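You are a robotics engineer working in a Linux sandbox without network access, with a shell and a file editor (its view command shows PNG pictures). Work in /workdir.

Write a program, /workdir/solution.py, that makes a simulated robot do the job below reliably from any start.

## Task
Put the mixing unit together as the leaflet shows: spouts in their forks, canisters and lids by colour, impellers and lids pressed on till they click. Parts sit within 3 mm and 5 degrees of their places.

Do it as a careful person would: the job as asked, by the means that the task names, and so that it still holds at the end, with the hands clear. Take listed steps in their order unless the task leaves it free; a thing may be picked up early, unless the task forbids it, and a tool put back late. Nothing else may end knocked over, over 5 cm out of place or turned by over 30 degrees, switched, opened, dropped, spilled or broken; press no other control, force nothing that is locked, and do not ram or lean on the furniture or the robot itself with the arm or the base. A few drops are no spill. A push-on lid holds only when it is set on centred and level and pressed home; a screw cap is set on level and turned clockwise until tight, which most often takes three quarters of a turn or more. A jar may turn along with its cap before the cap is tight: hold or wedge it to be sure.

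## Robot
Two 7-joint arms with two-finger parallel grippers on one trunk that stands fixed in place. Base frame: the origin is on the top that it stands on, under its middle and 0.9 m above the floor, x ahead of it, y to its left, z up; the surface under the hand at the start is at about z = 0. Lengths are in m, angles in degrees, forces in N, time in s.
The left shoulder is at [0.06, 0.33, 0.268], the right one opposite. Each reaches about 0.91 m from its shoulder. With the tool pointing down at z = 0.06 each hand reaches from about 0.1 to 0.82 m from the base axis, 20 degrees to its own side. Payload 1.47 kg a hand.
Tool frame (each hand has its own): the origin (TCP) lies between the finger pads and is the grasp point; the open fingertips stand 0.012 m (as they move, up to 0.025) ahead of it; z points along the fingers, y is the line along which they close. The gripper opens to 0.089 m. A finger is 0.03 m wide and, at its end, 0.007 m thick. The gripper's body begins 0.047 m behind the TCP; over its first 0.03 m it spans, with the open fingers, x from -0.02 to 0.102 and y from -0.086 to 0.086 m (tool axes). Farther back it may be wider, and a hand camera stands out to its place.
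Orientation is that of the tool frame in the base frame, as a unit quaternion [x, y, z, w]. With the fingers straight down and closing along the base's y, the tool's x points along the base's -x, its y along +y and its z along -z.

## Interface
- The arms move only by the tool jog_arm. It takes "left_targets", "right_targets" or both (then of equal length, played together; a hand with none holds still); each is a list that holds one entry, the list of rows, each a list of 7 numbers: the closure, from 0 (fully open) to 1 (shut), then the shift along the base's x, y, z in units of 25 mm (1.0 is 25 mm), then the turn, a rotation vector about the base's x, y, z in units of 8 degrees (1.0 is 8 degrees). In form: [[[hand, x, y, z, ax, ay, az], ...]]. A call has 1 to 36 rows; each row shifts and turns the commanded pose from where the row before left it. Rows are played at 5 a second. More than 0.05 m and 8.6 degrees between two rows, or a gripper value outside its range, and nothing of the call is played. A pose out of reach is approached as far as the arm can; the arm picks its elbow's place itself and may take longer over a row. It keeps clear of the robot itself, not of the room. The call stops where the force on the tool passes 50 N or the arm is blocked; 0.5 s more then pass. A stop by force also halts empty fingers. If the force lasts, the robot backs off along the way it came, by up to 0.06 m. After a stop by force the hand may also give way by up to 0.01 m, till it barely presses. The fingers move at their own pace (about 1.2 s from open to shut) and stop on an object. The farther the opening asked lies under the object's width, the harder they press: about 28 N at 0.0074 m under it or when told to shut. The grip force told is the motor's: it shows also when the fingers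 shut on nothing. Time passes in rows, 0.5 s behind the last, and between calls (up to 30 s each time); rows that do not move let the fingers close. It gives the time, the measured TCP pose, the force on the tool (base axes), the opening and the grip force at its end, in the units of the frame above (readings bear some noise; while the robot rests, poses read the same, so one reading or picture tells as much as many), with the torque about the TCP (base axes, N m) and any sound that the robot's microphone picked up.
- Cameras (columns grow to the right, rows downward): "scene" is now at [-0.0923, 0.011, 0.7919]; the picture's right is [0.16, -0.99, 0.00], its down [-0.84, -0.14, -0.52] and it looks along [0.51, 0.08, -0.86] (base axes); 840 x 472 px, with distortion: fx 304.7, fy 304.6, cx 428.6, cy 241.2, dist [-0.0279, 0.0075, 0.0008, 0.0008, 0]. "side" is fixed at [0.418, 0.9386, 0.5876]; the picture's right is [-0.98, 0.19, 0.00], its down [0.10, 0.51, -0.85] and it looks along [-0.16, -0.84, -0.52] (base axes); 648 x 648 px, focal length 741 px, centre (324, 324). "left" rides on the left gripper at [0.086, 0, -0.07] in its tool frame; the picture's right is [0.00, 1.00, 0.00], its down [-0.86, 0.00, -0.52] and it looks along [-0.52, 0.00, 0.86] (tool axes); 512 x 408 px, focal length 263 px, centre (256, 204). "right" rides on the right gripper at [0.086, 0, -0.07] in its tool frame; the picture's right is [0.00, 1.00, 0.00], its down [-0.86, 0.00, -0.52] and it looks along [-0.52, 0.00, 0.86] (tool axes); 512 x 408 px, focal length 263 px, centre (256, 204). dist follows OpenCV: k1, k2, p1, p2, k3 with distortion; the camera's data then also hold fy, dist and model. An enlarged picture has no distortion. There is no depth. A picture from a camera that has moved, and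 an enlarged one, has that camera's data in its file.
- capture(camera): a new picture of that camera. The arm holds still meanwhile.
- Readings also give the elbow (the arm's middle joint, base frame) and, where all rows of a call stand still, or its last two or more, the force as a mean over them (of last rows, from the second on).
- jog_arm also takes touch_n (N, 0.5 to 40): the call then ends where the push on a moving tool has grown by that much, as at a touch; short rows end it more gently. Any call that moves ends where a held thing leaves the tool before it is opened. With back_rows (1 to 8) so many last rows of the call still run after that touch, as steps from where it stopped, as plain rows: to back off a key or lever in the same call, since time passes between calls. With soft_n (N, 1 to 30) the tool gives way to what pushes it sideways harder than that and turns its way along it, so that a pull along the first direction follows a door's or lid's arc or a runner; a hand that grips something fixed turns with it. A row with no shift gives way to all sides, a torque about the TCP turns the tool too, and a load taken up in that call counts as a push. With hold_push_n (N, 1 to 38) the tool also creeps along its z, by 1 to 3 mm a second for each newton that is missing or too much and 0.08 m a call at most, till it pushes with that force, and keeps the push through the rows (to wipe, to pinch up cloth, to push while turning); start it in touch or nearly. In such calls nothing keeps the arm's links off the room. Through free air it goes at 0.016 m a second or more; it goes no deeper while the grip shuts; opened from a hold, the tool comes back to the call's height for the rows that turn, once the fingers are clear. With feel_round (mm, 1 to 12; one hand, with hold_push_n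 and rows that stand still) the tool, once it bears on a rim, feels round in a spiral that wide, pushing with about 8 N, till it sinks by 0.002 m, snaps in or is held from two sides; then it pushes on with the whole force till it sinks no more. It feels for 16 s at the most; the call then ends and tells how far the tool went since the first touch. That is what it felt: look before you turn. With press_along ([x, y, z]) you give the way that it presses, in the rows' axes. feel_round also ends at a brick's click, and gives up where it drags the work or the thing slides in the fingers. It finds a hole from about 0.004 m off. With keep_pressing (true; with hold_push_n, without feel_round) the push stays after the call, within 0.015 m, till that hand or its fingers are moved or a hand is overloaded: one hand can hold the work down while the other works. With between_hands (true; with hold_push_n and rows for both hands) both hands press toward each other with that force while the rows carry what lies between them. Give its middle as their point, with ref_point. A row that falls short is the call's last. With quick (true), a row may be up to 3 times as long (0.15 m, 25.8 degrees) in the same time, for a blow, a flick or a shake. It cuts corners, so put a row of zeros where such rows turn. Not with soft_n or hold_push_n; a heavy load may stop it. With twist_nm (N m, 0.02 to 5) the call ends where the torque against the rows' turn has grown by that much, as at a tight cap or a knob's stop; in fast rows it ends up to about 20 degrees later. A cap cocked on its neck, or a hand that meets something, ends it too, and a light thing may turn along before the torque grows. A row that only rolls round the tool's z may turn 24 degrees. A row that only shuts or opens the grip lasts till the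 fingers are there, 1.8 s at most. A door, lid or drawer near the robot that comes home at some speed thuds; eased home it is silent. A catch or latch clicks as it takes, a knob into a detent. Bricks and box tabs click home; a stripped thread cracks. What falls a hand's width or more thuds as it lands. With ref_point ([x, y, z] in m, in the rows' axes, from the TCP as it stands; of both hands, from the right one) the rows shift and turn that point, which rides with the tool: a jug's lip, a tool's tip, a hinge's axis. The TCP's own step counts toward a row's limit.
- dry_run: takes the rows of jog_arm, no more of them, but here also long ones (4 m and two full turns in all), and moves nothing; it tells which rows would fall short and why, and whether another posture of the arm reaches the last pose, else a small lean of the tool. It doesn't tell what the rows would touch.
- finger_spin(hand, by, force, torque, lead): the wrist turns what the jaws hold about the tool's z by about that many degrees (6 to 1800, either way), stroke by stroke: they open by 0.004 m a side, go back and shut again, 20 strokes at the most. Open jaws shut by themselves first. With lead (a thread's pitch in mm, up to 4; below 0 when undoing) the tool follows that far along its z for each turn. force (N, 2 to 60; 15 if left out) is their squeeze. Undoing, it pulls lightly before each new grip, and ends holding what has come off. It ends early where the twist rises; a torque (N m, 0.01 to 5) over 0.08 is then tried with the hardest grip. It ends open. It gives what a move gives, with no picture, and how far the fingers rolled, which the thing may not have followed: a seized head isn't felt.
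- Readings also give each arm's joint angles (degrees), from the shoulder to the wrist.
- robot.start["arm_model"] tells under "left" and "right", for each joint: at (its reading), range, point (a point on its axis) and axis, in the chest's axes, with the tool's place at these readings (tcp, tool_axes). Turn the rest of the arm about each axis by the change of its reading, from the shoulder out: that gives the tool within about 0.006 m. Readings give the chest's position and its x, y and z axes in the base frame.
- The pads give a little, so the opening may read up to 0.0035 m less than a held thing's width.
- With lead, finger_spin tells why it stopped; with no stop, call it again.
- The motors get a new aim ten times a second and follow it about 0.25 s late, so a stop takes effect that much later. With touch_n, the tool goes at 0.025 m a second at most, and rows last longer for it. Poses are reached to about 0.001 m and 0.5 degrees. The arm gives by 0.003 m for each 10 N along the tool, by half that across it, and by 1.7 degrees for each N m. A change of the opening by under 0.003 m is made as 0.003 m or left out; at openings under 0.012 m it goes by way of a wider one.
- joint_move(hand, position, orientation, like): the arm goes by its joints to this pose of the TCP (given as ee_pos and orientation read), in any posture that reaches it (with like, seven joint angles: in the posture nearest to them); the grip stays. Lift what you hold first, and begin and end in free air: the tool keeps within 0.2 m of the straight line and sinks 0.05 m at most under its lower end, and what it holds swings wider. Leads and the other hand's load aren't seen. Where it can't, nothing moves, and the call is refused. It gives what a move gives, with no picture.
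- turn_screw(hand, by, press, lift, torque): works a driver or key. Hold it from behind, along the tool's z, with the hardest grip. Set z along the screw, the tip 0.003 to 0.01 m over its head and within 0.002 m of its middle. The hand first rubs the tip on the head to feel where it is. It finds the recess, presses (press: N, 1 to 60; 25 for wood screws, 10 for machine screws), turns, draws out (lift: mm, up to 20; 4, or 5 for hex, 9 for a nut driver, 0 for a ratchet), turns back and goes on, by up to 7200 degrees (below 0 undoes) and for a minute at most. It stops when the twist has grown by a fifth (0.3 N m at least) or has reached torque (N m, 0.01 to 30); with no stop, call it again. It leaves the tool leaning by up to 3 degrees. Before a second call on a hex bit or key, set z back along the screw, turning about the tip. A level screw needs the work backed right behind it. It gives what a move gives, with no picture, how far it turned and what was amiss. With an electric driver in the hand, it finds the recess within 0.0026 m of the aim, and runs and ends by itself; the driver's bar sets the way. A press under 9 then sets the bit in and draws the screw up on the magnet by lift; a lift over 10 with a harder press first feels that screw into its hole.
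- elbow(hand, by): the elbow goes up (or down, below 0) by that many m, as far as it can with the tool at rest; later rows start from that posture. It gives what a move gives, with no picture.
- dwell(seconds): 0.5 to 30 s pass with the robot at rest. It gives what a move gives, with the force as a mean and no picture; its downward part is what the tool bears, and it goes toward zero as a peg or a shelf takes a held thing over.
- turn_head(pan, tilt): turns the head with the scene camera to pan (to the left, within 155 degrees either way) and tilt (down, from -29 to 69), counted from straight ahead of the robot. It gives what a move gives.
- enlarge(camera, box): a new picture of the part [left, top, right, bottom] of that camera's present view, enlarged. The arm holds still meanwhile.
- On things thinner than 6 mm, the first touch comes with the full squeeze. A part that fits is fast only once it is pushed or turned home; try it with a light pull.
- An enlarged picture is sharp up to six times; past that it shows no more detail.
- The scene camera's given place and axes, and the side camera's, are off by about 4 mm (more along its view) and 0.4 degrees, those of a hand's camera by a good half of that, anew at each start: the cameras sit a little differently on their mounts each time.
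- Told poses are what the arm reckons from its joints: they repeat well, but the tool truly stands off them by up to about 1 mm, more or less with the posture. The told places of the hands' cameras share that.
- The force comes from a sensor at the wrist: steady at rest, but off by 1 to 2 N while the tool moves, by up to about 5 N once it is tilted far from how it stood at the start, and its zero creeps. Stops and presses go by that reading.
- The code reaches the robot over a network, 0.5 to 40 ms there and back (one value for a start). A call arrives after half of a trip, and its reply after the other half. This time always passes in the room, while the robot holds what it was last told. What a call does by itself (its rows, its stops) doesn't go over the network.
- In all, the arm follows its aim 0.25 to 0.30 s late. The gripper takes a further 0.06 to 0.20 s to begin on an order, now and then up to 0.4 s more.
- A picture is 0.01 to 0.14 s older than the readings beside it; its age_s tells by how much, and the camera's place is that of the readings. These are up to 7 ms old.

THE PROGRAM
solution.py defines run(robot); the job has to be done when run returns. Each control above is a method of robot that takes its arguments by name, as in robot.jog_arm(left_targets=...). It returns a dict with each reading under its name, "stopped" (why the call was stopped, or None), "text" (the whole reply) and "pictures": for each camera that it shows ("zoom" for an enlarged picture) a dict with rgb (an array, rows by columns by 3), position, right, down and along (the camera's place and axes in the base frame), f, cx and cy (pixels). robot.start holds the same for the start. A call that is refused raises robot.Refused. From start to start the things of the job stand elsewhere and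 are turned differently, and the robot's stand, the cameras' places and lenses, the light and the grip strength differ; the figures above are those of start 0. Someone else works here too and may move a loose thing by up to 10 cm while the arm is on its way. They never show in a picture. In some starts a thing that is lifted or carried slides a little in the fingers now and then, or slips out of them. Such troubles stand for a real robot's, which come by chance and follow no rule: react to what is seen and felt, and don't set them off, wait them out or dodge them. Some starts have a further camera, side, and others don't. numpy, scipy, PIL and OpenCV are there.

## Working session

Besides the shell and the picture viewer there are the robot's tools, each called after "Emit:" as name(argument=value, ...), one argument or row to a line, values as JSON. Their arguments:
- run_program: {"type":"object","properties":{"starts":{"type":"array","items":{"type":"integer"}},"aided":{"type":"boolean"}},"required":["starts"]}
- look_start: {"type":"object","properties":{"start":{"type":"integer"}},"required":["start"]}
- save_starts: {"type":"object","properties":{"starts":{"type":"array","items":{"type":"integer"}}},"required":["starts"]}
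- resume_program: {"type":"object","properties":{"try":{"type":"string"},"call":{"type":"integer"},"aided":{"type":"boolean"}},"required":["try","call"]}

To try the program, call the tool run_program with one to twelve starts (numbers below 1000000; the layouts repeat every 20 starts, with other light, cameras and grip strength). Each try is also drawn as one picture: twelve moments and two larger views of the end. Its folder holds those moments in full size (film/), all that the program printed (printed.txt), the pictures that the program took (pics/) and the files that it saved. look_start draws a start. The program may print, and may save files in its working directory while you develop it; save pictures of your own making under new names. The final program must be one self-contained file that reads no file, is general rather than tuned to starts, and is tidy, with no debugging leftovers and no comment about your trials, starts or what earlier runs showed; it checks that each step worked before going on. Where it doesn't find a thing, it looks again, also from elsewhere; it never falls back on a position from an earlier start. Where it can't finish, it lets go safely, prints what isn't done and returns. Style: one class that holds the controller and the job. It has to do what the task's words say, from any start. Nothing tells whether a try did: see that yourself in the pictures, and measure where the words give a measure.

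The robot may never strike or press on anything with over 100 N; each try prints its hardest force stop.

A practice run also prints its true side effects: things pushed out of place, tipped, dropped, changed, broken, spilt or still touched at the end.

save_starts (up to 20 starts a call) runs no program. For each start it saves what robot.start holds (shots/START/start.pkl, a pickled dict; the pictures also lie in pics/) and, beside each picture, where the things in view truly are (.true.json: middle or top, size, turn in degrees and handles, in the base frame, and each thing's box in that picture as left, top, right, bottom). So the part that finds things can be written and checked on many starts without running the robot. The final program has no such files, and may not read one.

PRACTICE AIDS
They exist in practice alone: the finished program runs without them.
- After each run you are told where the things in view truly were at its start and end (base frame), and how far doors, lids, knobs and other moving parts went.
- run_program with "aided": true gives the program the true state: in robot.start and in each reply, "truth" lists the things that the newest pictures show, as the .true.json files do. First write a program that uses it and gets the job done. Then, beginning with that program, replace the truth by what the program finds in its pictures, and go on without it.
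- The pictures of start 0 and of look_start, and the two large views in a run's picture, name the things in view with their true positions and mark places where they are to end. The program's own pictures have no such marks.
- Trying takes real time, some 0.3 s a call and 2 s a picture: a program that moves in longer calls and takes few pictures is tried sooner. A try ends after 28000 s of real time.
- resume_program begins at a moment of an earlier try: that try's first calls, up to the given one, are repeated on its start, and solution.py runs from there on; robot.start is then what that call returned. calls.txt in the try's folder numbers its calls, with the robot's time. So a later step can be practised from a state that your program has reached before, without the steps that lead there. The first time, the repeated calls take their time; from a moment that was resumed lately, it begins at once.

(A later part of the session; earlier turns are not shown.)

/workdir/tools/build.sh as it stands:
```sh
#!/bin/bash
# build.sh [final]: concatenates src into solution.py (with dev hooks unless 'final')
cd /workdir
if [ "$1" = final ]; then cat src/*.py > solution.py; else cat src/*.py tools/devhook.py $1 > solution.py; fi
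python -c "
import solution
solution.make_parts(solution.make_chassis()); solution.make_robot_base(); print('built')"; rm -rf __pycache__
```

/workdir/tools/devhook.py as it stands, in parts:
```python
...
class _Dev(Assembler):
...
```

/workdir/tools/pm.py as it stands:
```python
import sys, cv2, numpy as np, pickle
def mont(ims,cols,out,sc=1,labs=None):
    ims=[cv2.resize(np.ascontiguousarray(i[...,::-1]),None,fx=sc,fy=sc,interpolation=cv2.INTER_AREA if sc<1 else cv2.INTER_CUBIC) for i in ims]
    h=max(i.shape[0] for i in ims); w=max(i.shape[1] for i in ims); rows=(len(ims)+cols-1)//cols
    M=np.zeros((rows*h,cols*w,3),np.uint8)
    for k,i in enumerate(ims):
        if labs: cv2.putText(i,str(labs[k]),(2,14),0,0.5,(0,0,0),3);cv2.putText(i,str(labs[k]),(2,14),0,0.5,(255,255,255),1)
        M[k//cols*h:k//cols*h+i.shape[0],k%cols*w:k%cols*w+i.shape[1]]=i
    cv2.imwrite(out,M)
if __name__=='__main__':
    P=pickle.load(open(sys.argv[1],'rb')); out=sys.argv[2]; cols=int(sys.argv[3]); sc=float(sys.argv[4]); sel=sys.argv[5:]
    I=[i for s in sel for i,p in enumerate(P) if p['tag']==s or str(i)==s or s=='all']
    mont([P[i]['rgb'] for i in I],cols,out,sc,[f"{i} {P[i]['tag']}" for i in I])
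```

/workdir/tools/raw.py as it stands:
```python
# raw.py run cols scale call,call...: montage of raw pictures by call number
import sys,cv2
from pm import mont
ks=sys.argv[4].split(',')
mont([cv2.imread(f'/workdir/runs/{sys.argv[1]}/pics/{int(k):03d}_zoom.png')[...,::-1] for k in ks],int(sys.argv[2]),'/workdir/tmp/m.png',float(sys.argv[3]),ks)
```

Emit:
run_program(
  starts=[140,141,142,143,144,145,146,147,148,149,150,151],
)

```text
start 140: the program ran to its end; ended at 709 s after 421 calls; force stops 0; side effects: none; picture: runs/046_start140/film.png
truly, at the start (base frame, m): mixer chassis middle [0.222, 0.113, 0.063], turned 101.0 degrees; mixer drip pan middle [0.195, 0.36, 0.014], turned -90.0 degrees; blue whipper chamber middle [0.204, -0.08, 0.025], turned -90.0 degrees; white mixer funnel middle [0.293, -0.075, 0.023], turned -90.0 degrees; black steam cover middle [0.38, -0.075, 0.012], turned -90.0 degrees; green tea canister middle [0.306, 0.367, 0.039], turned 82.0 degrees; blue whipper chamber middle [0.204, -0.165, 0.025], turned -90.0 degrees; white mixer funnel middle [0.293, -0.162, 0.023], turned -90.0 degrees; black steam cover middle [0.38, -0.162, 0.012], turned -90.0 degrees; brown coffee canister middle [0.331, 0.293, 0.039], turned -90.0 degrees; red impeller middle [0.212, -0.255, 0.015], turned -45.0 degrees; green canister lid middle [0.36, -0.25, 0.012], turned -90.0 degrees; red impeller middle [0.265, -0.247, 0.015], turned -90.0 degrees; brown canister lid middle [0.317, 0.456, 0.012], turned 77.0 degrees; mixing unit leaflet middle [0.555, -0.18, 0.133], turned -90.0 degrees; yellow draining tray middle [0.28, -0.16, 0.006], turned -90.0 degrees
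truly, at the end (base frame, m): mixer chassis middle [0.222, 0.113, 0.063], turned 100.0 degrees; mixer drip pan middle [0.309, 0.129, 0.018], turned 100.0 degrees; blue whipper chamber middle [0.27, 0.071, 0.061], turned 101.0 degrees; white mixer funnel middle [0.23, 0.165, 0.093], turned -149.0 degrees; black steam cover middle [0.23, 0.165, 0.114], turned -80.0 degrees; green tea canister middle [0.192, 0.056, 0.151], turned 101.0 degrees; blue whipper chamber middle [0.251, 0.169, 0.061], turned 101.0 degrees; white mixer funnel middle [0.249, 0.067, 0.093], turned -150.0 degrees; black steam cover middle [0.25, 0.068, 0.114], turned -100.0 degrees; brown coffee canister middle [0.173, 0.154, 0.151], turned 100.0 degrees; red impeller middle [0.249, 0.067, 0.059], turned -35.0 degrees; green canister lid middle [0.168, 0.052, 0.188], turned -79.0 degrees; red impeller middle [0.231, 0.165, 0.059], turned 11.0 degrees; brown canister lid middle [0.149, 0.15, 0.188], turned 101.0 degrees; chai jug middle [0.25, 0.691, 0.05], turned 90.0 degrees; sugar cube middle [0.243, 0.836, 0.01], turned 90.0 degrees
tea canister: it is not where it was

start 141: the program ran to its end; ended at 1023 s after 525 calls; force stops 0; side effects: none; picture: runs/046_start141/film.png
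truly, at the start (base frame, m): mixer chassis middle [0.32, 0.06, 0.063], turned -90.0 degrees; mixer drip pan middle [0.245, 0.31, 0.014], turned -90.0 degrees; blue whipper chamber middle [0.254, -0.13, 0.025], turned -90.0 degrees; white mixer funnel middle [0.343, -0.125, 0.023], turned -90.0 degrees; black steam cover middle [0.429, -0.112, 0.012], turned -27.0 degrees; green tea canister middle [0.381, 0.33, 0.039], turned -90.0 degrees; blue whipper chamber middle [0.231, -0.196, 0.025], turned 85.0 degrees; white mixer funnel middle [0.334, -0.22, 0.023], turned -2.0 degrees; black steam cover middle [0.43, -0.212, 0.012], turned -90.0 degrees; brown coffee canister middle [0.381, 0.243, 0.039], turned -90.0 degrees; red impeller middle [0.199, -0.3, 0.015], turned -113.0 degrees; green canister lid middle [0.41, -0.3, 0.012], turned -90.0 degrees; red impeller middle [0.319, -0.312, 0.015], turned 11.0 degrees; brown canister lid middle [0.367, 0.423, 0.012], turned 117.0 degrees; yellow draining tray middle [0.33, -0.21, 0.006], turned -90.0 degrees; mixing unit leaflet middle [0.605, -0.23, 0.133], turned -90.0 degrees
truly, at the end (base frame, m): mixer chassis middle [0.32, 0.06, 0.063], turned -90.0 degrees; mixer drip pan middle [0.232, 0.06, 0.018], turned 90.0 degrees; blue whipper chamber middle [0.281, 0.111, 0.061], turned -90.0 degrees; white mixer funnel middle [0.302, 0.01, 0.093], turned 90.0 degrees; black steam cover middle [0.302, 0.011, 0.114], turned 112.0 degrees; green tea canister middle [0.359, 0.11, 0.151], turned -90.0 degrees; blue whipper chamber middle [0.281, 0.01, 0.061], turned -90.0 degrees; white mixer funnel middle [0.302, 0.111, 0.093], turned 108.0 degrees; black steam cover middle [0.301, 0.112, 0.114], turned 19.0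 degrees; brown coffee canister middle [0.359, 0.011, 0.151], turned -90.0 degrees; red impeller middle [0.302, 0.01, 0.059], turned -84.0 degrees; green canister lid middle [0.384, 0.11, 0.188], turned 90.0 degrees; red impeller middle [0.302, 0.11, 0.059], turned -169.0 degrees; brown canister lid middle [0.383, 0.011, 0.188], turned -90.0 degrees; chai jug middle [0.3, 0.641, 0.05], turned 90.0 degrees; sugar cube middle [0.293, 0.786, 0.01], turned 90.0 degrees
coffee impeller: no hand could take it where it lay
coffee impeller: no hand could take it where it lay
coffee impeller: the arm fell short

start 142: the program ran to its end; ended at 664 s after 398 calls; force stops 0; side effects: none; picture: runs/046_start142/film.png
truly, at the start (base frame, m): mixer chassis middle [0.271, 0.038, 0.063], turned -91.0 degrees; mixer drip pan middle [0.26, 0.402, 0.014], turned 180.0 degrees; blue whipper chamber middle [0.254, -0.13, 0.025], turned -90.0 degrees; white mixer funnel middle [0.343, -0.125, 0.023], turned -90.0 degrees; black steam cover middle [0.43, -0.125, 0.012], turned -90.0 degrees; green tea canister middle [0.312, 0.329, 0.039], turned 88.0 degrees; blue whipper chamber middle [0.211, -0.207, 0.025], turned -94.0 degrees; white mixer funnel middle [0.343, -0.212, 0.023], turned -90.0 degrees; black steam cover middle [0.443, -0.216, 0.012], turned 147.0 degrees; brown coffee canister middle [0.381, 0.243, 0.039], turned -90.0 degrees; red impeller middle [0.261, -0.309, 0.015], turned 134.0 degrees; green canister lid middle [0.41, -0.3, 0.012], turned -90.0 degrees; red impeller middle [0.331, -0.282, 0.015], turned -26.0 degrees; brown canister lid middle [0.405, 0.417, 0.012], turned -90.0 degrees; mixing unit leaflet middle [0.605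, -0.23, 0.133], turned -90.0 degrees; yellow draining tray middle [0.33, -0.21, 0.006], turned -90.0 degrees
truly, at the end (base frame, m): mixer chassis middle [0.271, 0.038, 0.063], turned -91.0 degrees; mixer drip pan middle [0.183, 0.039, 0.018], turned 89.0 degrees; blue whipper chamber middle [0.232, 0.089, 0.061], turned -91.0 degrees; white mixer funnel middle [0.254, -0.012, 0.093], turned 140.0 degrees; black steam cover middle [0.254, 0.088, 0.114], turned 29.0 degrees; green tea canister middle [0.311, 0.088, 0.151], turned -91.0 degrees; blue whipper chamber middle [0.232, -0.011, 0.061], turned -91.0 degrees; white mixer funnel middle [0.253, 0.088, 0.093], turned 18.0 degrees; black steam cover middle [0.253, -0.011, 0.114], turned -73.0 degrees; brown coffee canister middle [0.31, -0.013, 0.151], turned -91.0 degrees; red impeller middle [0.254, 0.088, 0.059], turned 64.0 degrees; green canister lid middle [0.335, 0.088, 0.188], turned 89.0 degrees; red impeller middle [0.252, -0.012, 0.059], turned 153.0 degrees; brown canister lid middle [0.335, -0.013, 0.188], turned 89.0 degrees; chai jug middle [0.3, 0.641, 0.05], turned 90.0 degrees; sugar cube middle [0.293, 0.786, 0.01], turned 90.0 degrees
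tea lid: it is not where it was

start 143: the program ran to its end; ended at 791 s after 462 calls; force stops 2, the hardest at 60 N; side effects: none; picture: runs/046_start143/film.png
truly, at the start (base frame, m): mixer chassis middle [0.32, 0.21, 0.063], turned -90.0 degrees; mixer drip pan middle [0.258, 0.562, 0.014], turned -180.0 degrees; blue whipper chamber middle [0.254, 0.02, 0.025], turned -90.0 degrees; white mixer funnel middle [0.363, 0.041, 0.023], turned -50.0 degrees; black steam cover middle [0.452, 0.019, 0.013], turned -39.0 degrees; green tea canister middle [0.381, 0.48, 0.039], turned -90.0 degrees; blue whipper chamber middle [0.254, -0.065, 0.025], turned -90.0 degrees; white mixer funnel middle [0.343, -0.062, 0.023], turned -90.0 degrees; black steam cover middle [0.43, -0.062, 0.012], turned -90.0 degrees; brown coffee canister middle [0.381, 0.393, 0.039], turned -90.0 degrees; red impeller middle [0.207, -0.164, 0.015], turned -89.0 degrees; green canister lid middle [0.41, -0.15, 0.012], turned -90.0 degrees; red impeller middle [0.316, -0.131, 0.015], turned -130.0 degrees; brown canister lid middle [0.412, 0.578, 0.012], turned 100.0 degrees; mixing unit leaflet middle [0.605, -0.08, 0.133], turned -90.0 degrees; yellow draining tray middle [0.33, -0.06, 0.006], turned -90.0 degrees
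truly, at the end (base frame, m): mixer chassis middle [0.32, 0.21, 0.063], turned -90.0 degrees; mixer drip pan middle [0.232, 0.21, 0.018], turned -90.0 degrees; blue whipper chamber middle [0.282, 0.16, 0.061], turned -90.0 degrees; white mixer funnel middle [0.303, 0.16, 0.093], turned -80.0 degrees; black steam cover middle [0.303, 0.16, 0.114], turned 151.0 degrees; green tea canister middle [0.36, 0.26, 0.151], turned -90.0 degrees; blue whipper chamber middle [0.281, 0.26, 0.061], turned -90.0 degrees; white mixer funnel middle [0.302, 0.26, 0.093], turned 100.0 degrees; black steam cover middle [0.302, 0.26, 0.114], turned 80.0 degrees; brown coffee canister middle [0.36, 0.16, 0.151], turned -90.0 degrees; red impeller middle [0.302, 0.16, 0.059], turned 116.0 degrees; green canister lid middle [0.385, 0.26, 0.188], turned 90.0 degrees; red impeller middle [0.302, 0.26, 0.059], turned 71.0 degrees; brown canister lid middle [0.385, 0.16, 0.188], turned -90.0 degrees; chai jug middle [0.3, 0.791, 0.05], turned 90.0 degrees; yellow canister tray middle [0.33, 0.48, 0.006], turned -90.0 degrees
pan: stopped in row 5 (left hand): the force on the tool passed its limit at 60 N (the readings are from after the stop); the commanded pose is now the measured one
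pan: stopped in row 5 (left hand): the force on the tool passed its limit at 50 N (the readings are from after the stop); the commanded pose is now the measured one

start 144: the program ran to its end; ended at 781 s after 325 calls; force stops 0; side effects: none; picture: runs/046_start144/film.png
truly, at the start (base frame, m): mixer chassis middle [0.27, 0.11, 0.063], turned -90.0 degrees; mixer drip pan middle [0.195, 0.36, 0.014], turned -90.0 degrees; blue whipper chamber middle [0.202, -0.075, 0.025], turned 170.0 degrees; white mixer funnel middle [0.293, -0.075, 0.023], turned -90.0 degrees; black steam cover middle [0.38, -0.075, 0.012], turned -90.0 degrees; green tea canister middle [0.335, 0.378, 0.039], turned 106.0 degrees; blue whipper chamber middle [0.204, -0.165, 0.025], turned -90.0 degrees; white mixer funnel middle [0.293, -0.162, 0.023], turned -90.0 degrees; black steam cover middle [0.38, -0.162, 0.012], turned -90.0 degrees; brown coffee canister middle [0.331, 0.293, 0.039], turned -90.0 degrees; red impeller middle [0.19, -0.247, 0.015], turned -90.0 degrees; green canister lid middle [0.36, -0.25, 0.012], turned -90.0 degrees; red impeller middle [0.265, -0.247, 0.015], turned -90.0 degrees; brown canister lid middle [0.355, 0.467, 0.012], turned -90.0 degrees; mixing unit leaflet middle [0.555, -0.18, 0.133], turned -90.0 degrees; samosa middle [0.52, 0.165, 0.032], turned 90.0 degrees
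truly, at the end (base frame, m): mixer chassis middle [0.27, 0.11, 0.063], turned -90.0 degrees; mixer drip pan middle [0.181, 0.121, 0.022], turned 90.0 degrees; blue whipper chamber middle [0.203, -0.12, 0.025], turned 176.0 degrees; white mixer funnel middle [0.294, -0.112, 0.023], turned -84.0 degrees; black steam cover middle [0.38, -0.104, 0.012], turned -84.0 degrees; green tea canister middle [0.335, 0.378, 0.039], turned 106.0 degrees; blue whipper chamber middle [0.214, -0.21, 0.025], turned -85.0 degrees; white mixer funnel middle [0.302, -0.198, 0.023], turned -84.0 degrees; black steam cover middle [0.389, -0.19, 0.012], turned -84.0 degrees; brown coffee canister middle [0.331, 0.293, 0.039], turned -90.0 degrees; red impeller middle [0.208, -0.293, 0.015], turned -84.0 degrees; green canister lid middle [0.378, -0.279, 0.012], turned -84.0 degrees; red impeller middle [0.283, -0.286, 0.015], turned -84.0 degrees; brown canister lid middle [0.355, 0.467, 0.012], turned -90.0 degrees; chai jug middle [0.25, 0.691, 0.05], turned 90.0 degrees; sugar cube middle [0.243, 0.836, 0.01], turned 90.0 degrees
pan: it has turned in the fingers
pan: it slipped out of the fingers
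pan: the arm fell short
pan: the arm fell short
pan: the arm fell short
pan: the arm fell short
pan: the arm fell short
pan: the arm fell short
pan: the arm fell short
pan: the arm fell short
Not mounted: pan, tea impeller, coffee impeller, tea chamber, coffee chamber, tea funnel, coffee funnel, tea cover, coffee cover, tea canister, coffee canister, tea lid, coffee lid

start 145: the program ran to its end; ended at 813 s after 446 calls; force stops 0; side effects: none; picture: runs/046_start145/film.png
truly, at the start (base frame, m): mixer chassis middle [0.27, 0.11, 0.063], turned -90.0 degrees; mixer drip pan middle [0.195, 0.36, 0.014], turned -90.0 degrees; blue whipper chamber middle [0.204, -0.08, 0.025], turned -90.0 degrees; white mixer funnel middle [0.293, -0.075, 0.023], turned -90.0 degrees; black steam cover middle [0.38, -0.075, 0.012], turned -90.0 degrees; green tea canister middle [0.331, 0.38, 0.039], turned -90.0 degrees; blue whipper chamber middle [0.204, -0.165, 0.025], turned -90.0 degrees; white mixer funnel middle [0.293, -0.162, 0.023], turned -90.0 degrees; black steam cover middle [0.38, -0.162, 0.012], turned -90.0 degrees; brown coffee canister middle [0.331, 0.293, 0.039], turned -90.0 degrees; red impeller middle [0.174, -0.254, 0.015], turned -145.0 degrees; green canister lid middle [0.36, -0.25, 0.012], turned -90.0 degrees; red impeller middle [0.265, -0.247, 0.015], turned -90.0 degrees; brown canister lid middle [0.355, 0.467, 0.012], turned -90.0 degrees; samosa middle [0.52, 0.165, 0.032], turned 90.0 degrees; samosa middle [0.58, 0.165, 0.032], turned -90.0 degrees
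truly, at the end (base frame, m): mixer chassis middle [0.27, 0.11, 0.063], turned -90.0 degrees; mixer drip pan middle [0.181, 0.11, 0.018], turned -90.0 degrees; blue whipper chamber middle [0.231, 0.06, 0.061], turned -90.0 degrees; white mixer funnel middle [0.251, 0.06, 0.093], turned 70.0 degrees; black steam cover middle [0.251, 0.06, 0.114], turned 70.0 degrees; green tea canister middle [0.309, 0.16, 0.151], turned -90.0 degrees; blue whipper chamber middle [0.232, 0.16, 0.061], turned -91.0 degrees; white mixer funnel middle [0.253, 0.16, 0.093], turned 80.0 degrees; black steam cover middle [0.254, 0.16, 0.114], turned 70.0 degrees; brown coffee canister middle [0.31, 0.06, 0.151], turned -90.0 degrees; red impeller middle [0.252, 0.06, 0.059], turned 136.0 degrees; green canister lid middle [0.334, 0.16, 0.188], turned 90.0 degrees; red impeller middle [0.252, 0.16, 0.059], turned 179.0 degrees; brown canister lid middle [0.334, 0.06, 0.188], turned 91.0 degrees; chai jug middle [0.25, 0.691, 0.05], turned 90.0 degrees; sugar cube middle [0.243, 0.836, 0.01], turned 90.0 degrees
pan: something is in its way
coffee canister: it is not where it was

start 146: the program ran to its end; ended at 972 s after 520 calls; force stops 3, the hardest at 82 N; side effects: none; picture: runs/046_start146/film.png
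truly, at the start (base frame, m): mixer chassis middle [0.27, 0.06, 0.063], turned -90.0 degrees; mixer drip pan middle [0.196, 0.374, 0.014], turned -70.0 degrees; blue whipper chamber middle [0.15, -0.117, 0.025], turned -125.0 degrees; white mixer funnel middle [0.293, -0.125, 0.023], turned -90.0 degrees; black steam cover middle [0.368, -0.137, 0.012], turned -91.0 degrees; green tea canister middle [0.331, 0.33, 0.039], turned -90.0 degrees; blue whipper chamber middle [0.182, -0.217, 0.025], turned -68.0 degrees; white mixer funnel middle [0.293, -0.212, 0.023], turned -90.0 degrees; black steam cover middle [0.38, -0.212, 0.012], turned -90.0 degrees; brown coffee canister middle [0.331, 0.243, 0.039], turned -90.0 degrees; red impeller middle [0.205, -0.307, 0.015], turned -173.0 degrees; green canister lid middle [0.341, -0.3, 0.012], turned -3.0 degrees; red impeller middle [0.265, -0.297, 0.015], turned -90.0 degrees; brown canister lid middle [0.355, 0.417, 0.012], turned -90.0 degrees; mixing unit leaflet middle [0.555, -0.23, 0.133], turned -90.0 degrees; samosa middle [0.52, 0.115, 0.032], turned 90.0 degrees
truly, at the end (base frame, m): mixer chassis middle [0.27, 0.06, 0.063], turned -90.0 degrees; mixer drip pan middle [0.182, 0.06, 0.018], turned -90.0 degrees; blue whipper chamber middle [0.232, 0.01, 0.061], turned -88.0 degrees; white mixer funnel middle [0.252, 0.01, 0.093], turned 92.0 degrees; black steam cover middle [0.251, 0.011, 0.114], turned 85.0 degrees; green tea canister middle [0.31, 0.11, 0.151], turned -91.0 degrees; blue whipper chamber middle [0.231, 0.111, 0.061], turned -90.0 degrees; white mixer funnel middle [0.252, 0.111, 0.093], turned 19.0 degrees; black steam cover middle [0.251, 0.11, 0.114], turned 15.0 degrees;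 brown coffee canister middle [0.31, 0.01, 0.151], turned -90.0 degrees; red impeller middle [0.252, 0.11, 0.059], turned 20.0 degrees; green canister lid middle [0.334, 0.11, 0.188], turned 89.0 degrees; red impeller middle [0.252, 0.01, 0.059], turned -160.0 degrees; brown canister lid middle [0.334, 0.01, 0.188], turned 90.0 degrees; chai jug middle [0.25, 0.641, 0.05], turned 90.0 degrees; sugar cube middle [0.243, 0.786, 0.01], turned 90.0 degrees
pan: it slipped out of the fingers
pan: stopped in row 1 (left hand): the force on the tool passed its limit at 57 N (the readings are from after the stop); the commanded pose is now the measured one
pan: stopped in row 1 (left hand): the force on the tool passed its limit at 50 N (the readings are from after the stop); the commanded pose is now the measured one
pan: stopped in row 6 (left hand): the force on the tool passed its limit at 82 N (the readings are from after the stop); the commanded pose is now the measured one

start 147: the program ran to its end; ended at 1223 s after 463 calls; force stops 0; side effects: none; picture: runs/046_start147/film.png
truly, at the start (base frame, m): mixer chassis middle [0.27, 0.11, 0.063], turned -90.0 degrees; mixer drip pan middle [0.197, 0.404, 0.014], turned -85.0 degrees; blue whipper chamber middle [0.204, -0.08, 0.025], turned -90.0 degrees; white mixer funnel middle [0.293, -0.075, 0.023], turned -90.0 degrees; black steam cover middle [0.392, -0.059, 0.012], turned 166.0 degrees; green tea canister middle [0.33, 0.38, 0.039], turned -90.0 degrees; blue whipper chamber middle [0.204, -0.165, 0.025], turned -90.0 degrees; white mixer funnel middle [0.293, -0.162, 0.023], turned -90.0 degrees; black steam cover middle [0.38, -0.162, 0.012], turned -90.0 degrees; brown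 coffee canister middle [0.331, 0.293, 0.039], turned -90.0 degrees; red impeller middle [0.151, -0.254, 0.015], turned -95.0 degrees; green canister lid middle [0.36, -0.25, 0.012], turned -90.0 degrees; red impeller middle [0.265, -0.247, 0.015], turned -90.0 degrees; brown canister lid middle [0.326, 0.467, 0.012], turned -165.0 degrees; mixing unit leaflet middle [0.555, -0.18, 0.133], turned -90.0 degrees; yellow draining tray middle [0.28, -0.16, 0.006], turned -90.0 degrees
truly, at the end (base frame, m): mixer chassis middle [0.27, 0.11, 0.063], turned -90.0 degrees; mixer drip pan middle [0.182, 0.109, 0.018], turned 90.0 degrees; blue whipper chamber middle [0.204, -0.08, 0.025], turned -90.0 degrees; white mixer funnel middle [0.293, -0.075, 0.023], turned -90.0 degrees; black steam cover middle [0.392, -0.059, 0.012], turned 166.0 degrees; green tea canister middle [0.33, 0.38, 0.039], turned -90.0 degrees; blue whipper chamber middle [0.204, -0.165, 0.025], turned -90.0 degrees; white mixer funnel middle [0.293, -0.162, 0.023], turned -90.0 degrees; black steam cover middle [0.38, -0.162, 0.012], turned -90.0 degrees; brown coffee canister middle [0.331, 0.293, 0.039], turned -90.0 degrees; red impeller middle [0.151, -0.254, 0.015], turned -95.0 degrees; green canister lid middle [0.36, -0.25, 0.012], turned -90.0 degrees; red impeller middle [0.252, 0.16, 0.059], turned -180.0 degrees; brown canister lid middle [0.326, 0.467, 0.012], turned -165.0 degrees; chai jug middle [0.25, 0.691, 0.05], turned 90.0 degrees; sugar cube middle [0.243, 0.836, 0.01], turned 90.0 degrees
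coffee impeller: no hand could take it where it lay
coffee impeller: no hand could take it where it lay
coffee impeller: no hand could take it where it lay
coffee impeller: no hand could take it where it lay
coffee impeller: no hand could take it where it lay
coffee impeller: no hand could take it where it lay
coffee impeller: no hand could take it where it lay
coffee impeller: no hand could take it where it lay
coffee impeller: no hand could take it where it lay
coffee impeller: no hand could take it where it lay
Not mounted: coffee impeller, tea chamber, coffee chamber, tea funnel, coffee funnel, tea cover, coffee cover, tea canister, coffee canister, tea lid, coffee lid

start 148: the program ran to its end; ended at 705 s after 424 calls; force stops 1, the hardest at 50 N; side effects: none; picture: runs/046_start148/film.png
truly, at the start (base frame, m): mixer chassis middle [0.32, 0.16, 0.063], turned -90.0 degrees; mixer drip pan middle [0.245, 0.41, 0.014], turned -90.0 degrees; blue whipper chamber middle [0.244, -0.009, 0.025], turned -125.0 degrees; white mixer funnel middle [0.355, -0.013, 0.023], turned 105.0 degrees; black steam cover middle [0.43, -0.025, 0.012], turned -90.0 degrees; green tea canister middle [0.38, 0.43, 0.039], turned -90.0 degrees; blue whipper chamber middle [0.254, -0.115, 0.025], turned -90.0 degrees; white mixer funnel middle [0.343, -0.112, 0.023], turned -90.0 degrees; black steam cover middle [0.43, -0.112, 0.012], turned -90.0 degrees; brown coffee canister middle [0.381, 0.343, 0.039], turned -90.0 degrees; red impeller middle [0.239, -0.175, 0.015], turned -45.0 degrees; green canister lid middle [0.41, -0.2, 0.012], turned -90.0 degrees; red impeller middle [0.315, -0.197, 0.015], turned -90.0 degrees; brown canister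 lid middle [0.405, 0.517, 0.012], turned -90.0 degrees; yellow draining tray middle [0.33, -0.11, 0.006], turned -90.0 degrees; mixing unit leaflet middle [0.605, -0.13, 0.133], turned -90.0 degrees
truly, at the end (base frame, m): mixer chassis middle [0.32, 0.16, 0.063], turned -90.0 degrees; mixer drip pan middle [0.232, 0.16, 0.018], turned -90.0 degrees; blue whipper chamber middle [0.281, 0.111, 0.061], turned -90.0 degrees; white mixer funnel middle [0.301, 0.11, 0.093], turned -104.0 degrees; black steam cover middle [0.302, 0.211, 0.114], turned 70.0 degrees; green tea canister middle [0.36, 0.211, 0.151], turned -90.0 degrees; blue whipper chamber middle [0.281, 0.211, 0.061], turned -90.0 degrees; white mixer funnel middle [0.302, 0.211, 0.093], turned 89.0 degrees; black steam cover middle [0.301, 0.111, 0.114], turned 96.0 degrees; brown coffee canister middle [0.359, 0.11, 0.151], turned -90.0 degrees; red impeller middle [0.302, 0.11, 0.059], turned 136.0 degrees; green canister lid middle [0.385, 0.211, 0.188], turned 90.0 degrees; red impeller middle [0.302, 0.21, 0.059], turned 90.0 degrees; brown canister lid middle [0.384, 0.11, 0.188], turned 90.0 degrees; chai jug middle [0.3, 0.741, 0.05], turned 90.0 degrees; sugar cube middle [0.293, 0.886, 0.01], turned 90.0 degrees
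pan: stopped in row 7 (left hand): the force on the tool passed its limit at 50 N (the readings are from after the stop); the commanded pose is now the measured one
tea impeller: it is not where it was

start 149: the program ran to its end; ended at 681 s after 386 calls; force stops 0; side effects: none; picture: runs/046_start149/film.png
truly, at the start (base frame, m): mixer chassis middle [0.372, 0.109, 0.063], turned 178.0 degrees; mixer drip pan middle [0.245, 0.36, 0.014], turned -90.0 degrees; blue whipper chamber middle [0.254, -0.08, 0.025], turned -90.0 degrees; white mixer funnel middle [0.343, -0.075, 0.023], turned -90.0 degrees; black steam cover middle [0.43, -0.075, 0.012], turned -90.0 degrees; green tea canister middle [0.381, 0.38, 0.039], turned -90.0 degrees; blue whipper chamber middle [0.254, -0.165, 0.025], turned -90.0 degrees; white mixer funnel middle [0.343, -0.162, 0.023], turned -90.0 degrees; black steam cover middle [0.427, -0.144, 0.012], turned -91.0 degrees; brown coffee canister middle [0.381, 0.293, 0.039], turned -90.0 degrees; red impeller middle [0.204, -0.255, 0.015], turned 107.0 degrees; green canister lid middle [0.41, -0.25, 0.012], turned -90.0 degrees; red impeller middle [0.253, -0.229, 0.015], turned 179.0 degrees; brown canister lid middle [0.366, 0.465, 0.012], turned -59.0 degrees; yellow draining tray middle [0.33, -0.16, 0.006], turned -90.0 degrees; mixing unit leaflet middle [0.605, -0.18, 0.133], turned -90.0 degrees
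truly, at the end (base frame, m): mixer chassis middle [0.372, 0.109, 0.063], turned 178.0 degrees; mixer drip pan middle [0.375, 0.196, 0.018], turned -2.0 degrees; blue whipper chamber middle [0.324, 0.149, 0.061], turned 178.0 degrees; white mixer funnel middle [0.324, 0.128, 0.093], turned 58.0 degrees; black steam cover middle [0.423, 0.125, 0.114], turned 129.0 degrees; green tea canister middle [0.421, 0.067, 0.151], turned 178.0 degrees; blue whipper chamber middle [0.424, 0.146, 0.061], turned 179.0 degrees; white mixer funnel middle [0.424, 0.124, 0.093], turned -21.0 degrees; black steam cover middle [0.323, 0.128, 0.114], turned -3.0 degrees; brown coffee canister middle [0.321, 0.072, 0.151], turned 178.0 degrees; red impeller middle [0.323, 0.129, 0.059], turned -164.0 degrees; green canister lid middle [0.42, 0.043, 0.188], turned -2.0 degrees; red impeller middle [0.423, 0.125, 0.059], turned -94.0 degrees; brown canister lid middle [0.32, 0.047, 0.188], turned -2.0 degrees; chai jug middle [0.3, 0.691, 0.05], turned 90.0 degrees; sugar bowl middle [0.28, 0.85, 0.019], turned 90.0 degrees

start 150: the program ran to its end; ended at 784 s after 432 calls; force stops 0; side effects: none; picture: runs/046_start150/film.png
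truly, at the start (base frame, m): mixer chassis middle [0.27, 0.16, 0.063], turned -90.0 degrees; mixer drip pan middle [0.195, 0.41, 0.014], turned -90.0 degrees; blue whipper chamber middle [0.162, -0.032, 0.025], turned -107.0 degrees; white mixer funnel middle [0.293, -0.025, 0.023], turned -90.0 degrees; black steam cover middle [0.393, -0.007, 0.012], turned 135.0 degrees; green tea canister middle [0.331, 0.43, 0.039], turned -90.0 degrees; blue whipper chamber middle [0.204, -0.115, 0.025], turned -90.0 degrees; white mixer funnel middle [0.293, -0.112, 0.023], turned -90.0 degrees; black steam cover middle [0.399, -0.115, 0.012], turned 74.0 degrees; brown coffee canister middle [0.331, 0.343, 0.039], turned -90.0 degrees; red impeller middle [0.176, -0.183, 0.015], turned -138.0 degrees; green canister lid middle [0.36, -0.2, 0.012], turned -90.0 degrees; red impeller middle [0.25, -0.199, 0.015], turned -99.0 degrees; brown canister lid middle [0.247, 0.525, 0.012], turned -91.0 degrees; mixing unit leaflet middle [0.555, -0.13, 0.133], turned -90.0 degrees; samosa middle [0.52, 0.215, 0.032], turned 90.0 degrees
truly, at the end (base frame, m): mixer chassis middle [0.27, 0.16, 0.063], turned -90.0 degrees; mixer drip pan middle [0.182, 0.16, 0.018], turned 90.0 degrees; blue whipper chamber middle [0.232, 0.11, 0.061], turned -91.0 degrees; white mixer funnel middle [0.252, 0.11, 0.093], turned 70.0 degrees; black steam cover middle [0.253, 0.11, 0.114], turned -85.0 degrees; green tea canister middle [0.31, 0.21, 0.151], turned -90.0 degrees; blue whipper chamber middle [0.232, 0.21, 0.061], turned -91.0 degrees; white mixer funnel middle [0.252, 0.209, 0.093], turned 80.0 degrees; black steam cover middle [0.252, 0.208, 0.114], turned -117.0 degrees;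 brown coffee canister middle [0.31, 0.11, 0.151], turned -90.0 degrees; red impeller middle [0.252, 0.11, 0.059], turned 52.0 degrees; green canister lid middle [0.334, 0.21, 0.188], turned 90.0 degrees; red impeller middle [0.252, 0.21, 0.059], turned 100.0 degrees; brown canister lid middle [0.335, 0.109, 0.188], turned 90.0 degrees; chai jug middle [0.25, 0.741, 0.05], turned 90.0 degrees; chai glass middle [0.477, 0.676, 0.048], turned 90.0 degrees
coffee chamber: it is not where it was
coffee canister: it slipped out of the fingers

start 151: the program ran to its end; ended at 625 s after 382 calls; force stops 0; side effects: none; picture: runs/046_start151/film.png
truly, at the start (base frame, m): mixer chassis middle [0.32, 0.06, 0.063], turned -90.0 degrees; mixer drip pan middle [0.245, 0.31, 0.014], turned -90.0 degrees; blue whipper chamber middle [0.217, -0.127, 0.025], turned 9.0 degrees; white mixer funnel middle [0.343, -0.125, 0.023], turned -90.0 degrees; black steam cover middle [0.43, -0.125, 0.012], turned -90.0 degrees; green tea canister middle [0.381, 0.33, 0.039], turned -90.0 degrees; blue whipper chamber middle [0.254, -0.215, 0.025], turned -90.0 degrees; white mixer funnel middle [0.343, -0.212, 0.023], turned -90.0 degrees; black steam cover middle [0.43, -0.212, 0.012], turned -90.0 degrees; brown coffee canister middle [0.381, 0.243, 0.039], turned -90.0 degrees; red impeller middle [0.23, -0.289, 0.015], turned 54.0 degrees; green canister lid middle [0.41, -0.3, 0.012], turned -90.0 degrees; red impeller middle [0.299, -0.284, 0.015], turned -152.0 degrees; brown canister lid middle [0.405, 0.417, 0.012], turned -90.0 degrees; samosa middle [0.57, 0.115, 0.032], turned 90.0 degrees; snack plate middle [0.6, 0.115, 0.011], turned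 -180.0 degrees
truly, at the end (base frame, m): mixer chassis middle [0.32, 0.06, 0.063], turned -90.0 degrees; mixer drip pan middle [0.231, 0.06, 0.018], turned 90.0 degrees; blue whipper chamber middle [0.282, 0.01, 0.061], turned -90.0 degrees; white mixer funnel middle [0.302, 0.011, 0.093], turned 71.0 degrees; black steam cover middle [0.302, 0.111, 0.114], turned 20.0 degrees; green tea canister middle [0.36, 0.11, 0.151], turned -90.0 degrees; blue whipper chamber middle [0.281, 0.111, 0.061], turned -90.0 degrees; white mixer funnel middle [0.302, 0.111, 0.093], turned 20.0 degrees; black steam cover middle [0.302, 0.011, 0.114], turned 90.0 degrees; brown coffee canister middle [0.36, 0.01, 0.151], turned -90.0 degrees; red impeller middle [0.302, 0.11, 0.059], turned -136.0 degrees; green canister lid middle [0.385, 0.11, 0.188], turned 90.0 degrees; red impeller middle [0.302, 0.01, 0.059], turned -3.0 degrees; brown canister lid middle [0.384, 0.01, 0.188], turned 90.0 degrees; chai jug middle [0.3, 0.641, 0.05], turned 90.0 degrees; sugar cube middle [0.293, 0.786, 0.01], turned 90.0 degrees
```

```bash
cd /workdir; ls runs/046_start143 runs/046_start143/pics | head -30; cat runs/046_start143/pics/$(ls runs/046_start143/pics | grep json | sed -n 14p) | head -c 900; echo; sed -n '36,110p' runs/046_start143/calls.txt | tr '\n' ';' | sed 's/ s / /g'
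```

```text
runs/046_start143:
calls.txt
film
film.png
pics
printed.txt
solution.py

runs/046_start143/pics:
000_left.json
000_left.png
000_right.json
000_right.png
000_scene.json
000_scene.png
000_side.json
000_side.png
006_zoom.json
006_zoom.png
007_zoom.json
007_zoom.png
011_zoom.json
011_zoom.png
014_zoom.json
014_zoom.png
018_zoom.json
018_zoom.png
024_zoom.json
024_zoom.png
028_zoom.json
{"position": [0.5147, 0.5724, 0.3081], "right": [0.471, -0.8821, -0.0001], "down": [-0.7552, -0.4033, 0.5167], "along": [-0.4558, -0.2433, -0.8562], "f": 269.0, "cx": 256.5, "cy": 204.5, "age_s": 0.112}
36 77.9 dry_run;37 82.7 jog_arm;38 82.7 enlarge;39 86.0 jog_arm;40 86.1 dry_run;41 92.7 jog_arm;42 92.7 enlarge;43 95.8 jog_arm;44 99.7 jog_arm;45 99.7 enlarge;46 101.7 jog_arm;47 101.8 enlarge;48 101.9 dry_run;49 103.0 jog_arm;50 103.1 dry_run;51 106.9 jog_arm;52 106.9 enlarge;53 113.8 jog_arm;54 113.9 enlarge;55 116.0 jog_arm;56 116.0 dry_run;57 117.2 jog_arm;58 117.2 dry_run;59 118.5 jog_arm;60 118.5 enlarge;61 125.5 jog_arm;62 125.5 enlarge;63 127.4 jog_arm;64 127.4 dry_run;65 128.7 jog_arm;66 130.3 dry_run;67 138.1 jog_arm;68 139.3 jog_arm;69 139.3 enlarge;70 148.5 jog_arm;71 149.8 jog_arm;72 150.9 jog_arm;73 150.9 dry_run;74 151.9 jog_arm;75 151.9 dry_run;76 158.1 jog_arm;77 158.1 enlarge;78 164.2 dry_run;79 166.0 jog_arm;80 166.0 enlarge;81 166.2 dry_run;82 170.4 jog_arm;83 170.4 enlarge;84 170.4 dry_run;85 174.2 jog_arm;86 174.2 enlarge;87 174.3 dry_run;88 178.0 jog_arm;89 178.0 enlarge;90 195.4 dry_run;91 201.8 jog_arm;92 201.8 enlarge;93 201.9 dry_run;94 205.6 jog_arm;95 205.6 enlarge;96 205.7 dry_run;97 209.5 jog_arm;98 209.5 enlarge;99 230.7 jog_arm;100 230.7 dry_run;101 233.2 jog_arm;102 233.2 enlarge;103 236.0 jog_arm;104 240.0 jog_arm;105 240.0 enlarge;106 242.0 jog_arm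;107 242.0 enlarge;108 242.1 dry_run;109 243.3 jog_arm;110 243.3 dry_run;
```

```bash
cd /workdir; cat > tmp/first.py <<'E'

class _Stop(Exception): pass
_m0=_Dev.mount
def _mount(s,part):
    if s.parts.index(part)>=_NP or s.attempt>_NA: raise _Stop()
    return _m0(s,part)
_Dev.mount=_mount
E
sed -i 's/s.parts.index(part)/[p is part for p in s.parts].index(True)/' tmp/first.py
(cat tmp/first.py; echo '_NP=1;_NA=3') > tmp/h.py; tools/build.sh tmp/h.py; python tools/raw.py 046_start143 4 0.66 42 45 47 52 54 60 62 69
```

```text
built[ WARN:0@0.010] global loadsave.cpp:275 findDecoder imread_('/workdir/runs/046_start143/pics/042_zoom.png'): can't open/read file: check file path/integrity
Traceback (most recent call last):
  File "/workdir/tools/raw.py", line 5, in <module>
    mont([cv2.imread(f'/workdir/runs/{sys.argv[1]}/pics/{int(k):03d}_zoom.png')[...,::-1] for k in ks],int(sys.argv[2]),'/workdir/tmp/m.png',float(sys.argv[3]),ks)
          ~~~~~~~~~~~~~~~~~~~~~~~~~~~~~~~~~~~~~~~~~~~~~~~~~~~~~~~~~~~~~~~~~~~~~^^^^^^^^^^
TypeError: 'NoneType' object is not subscriptable
```

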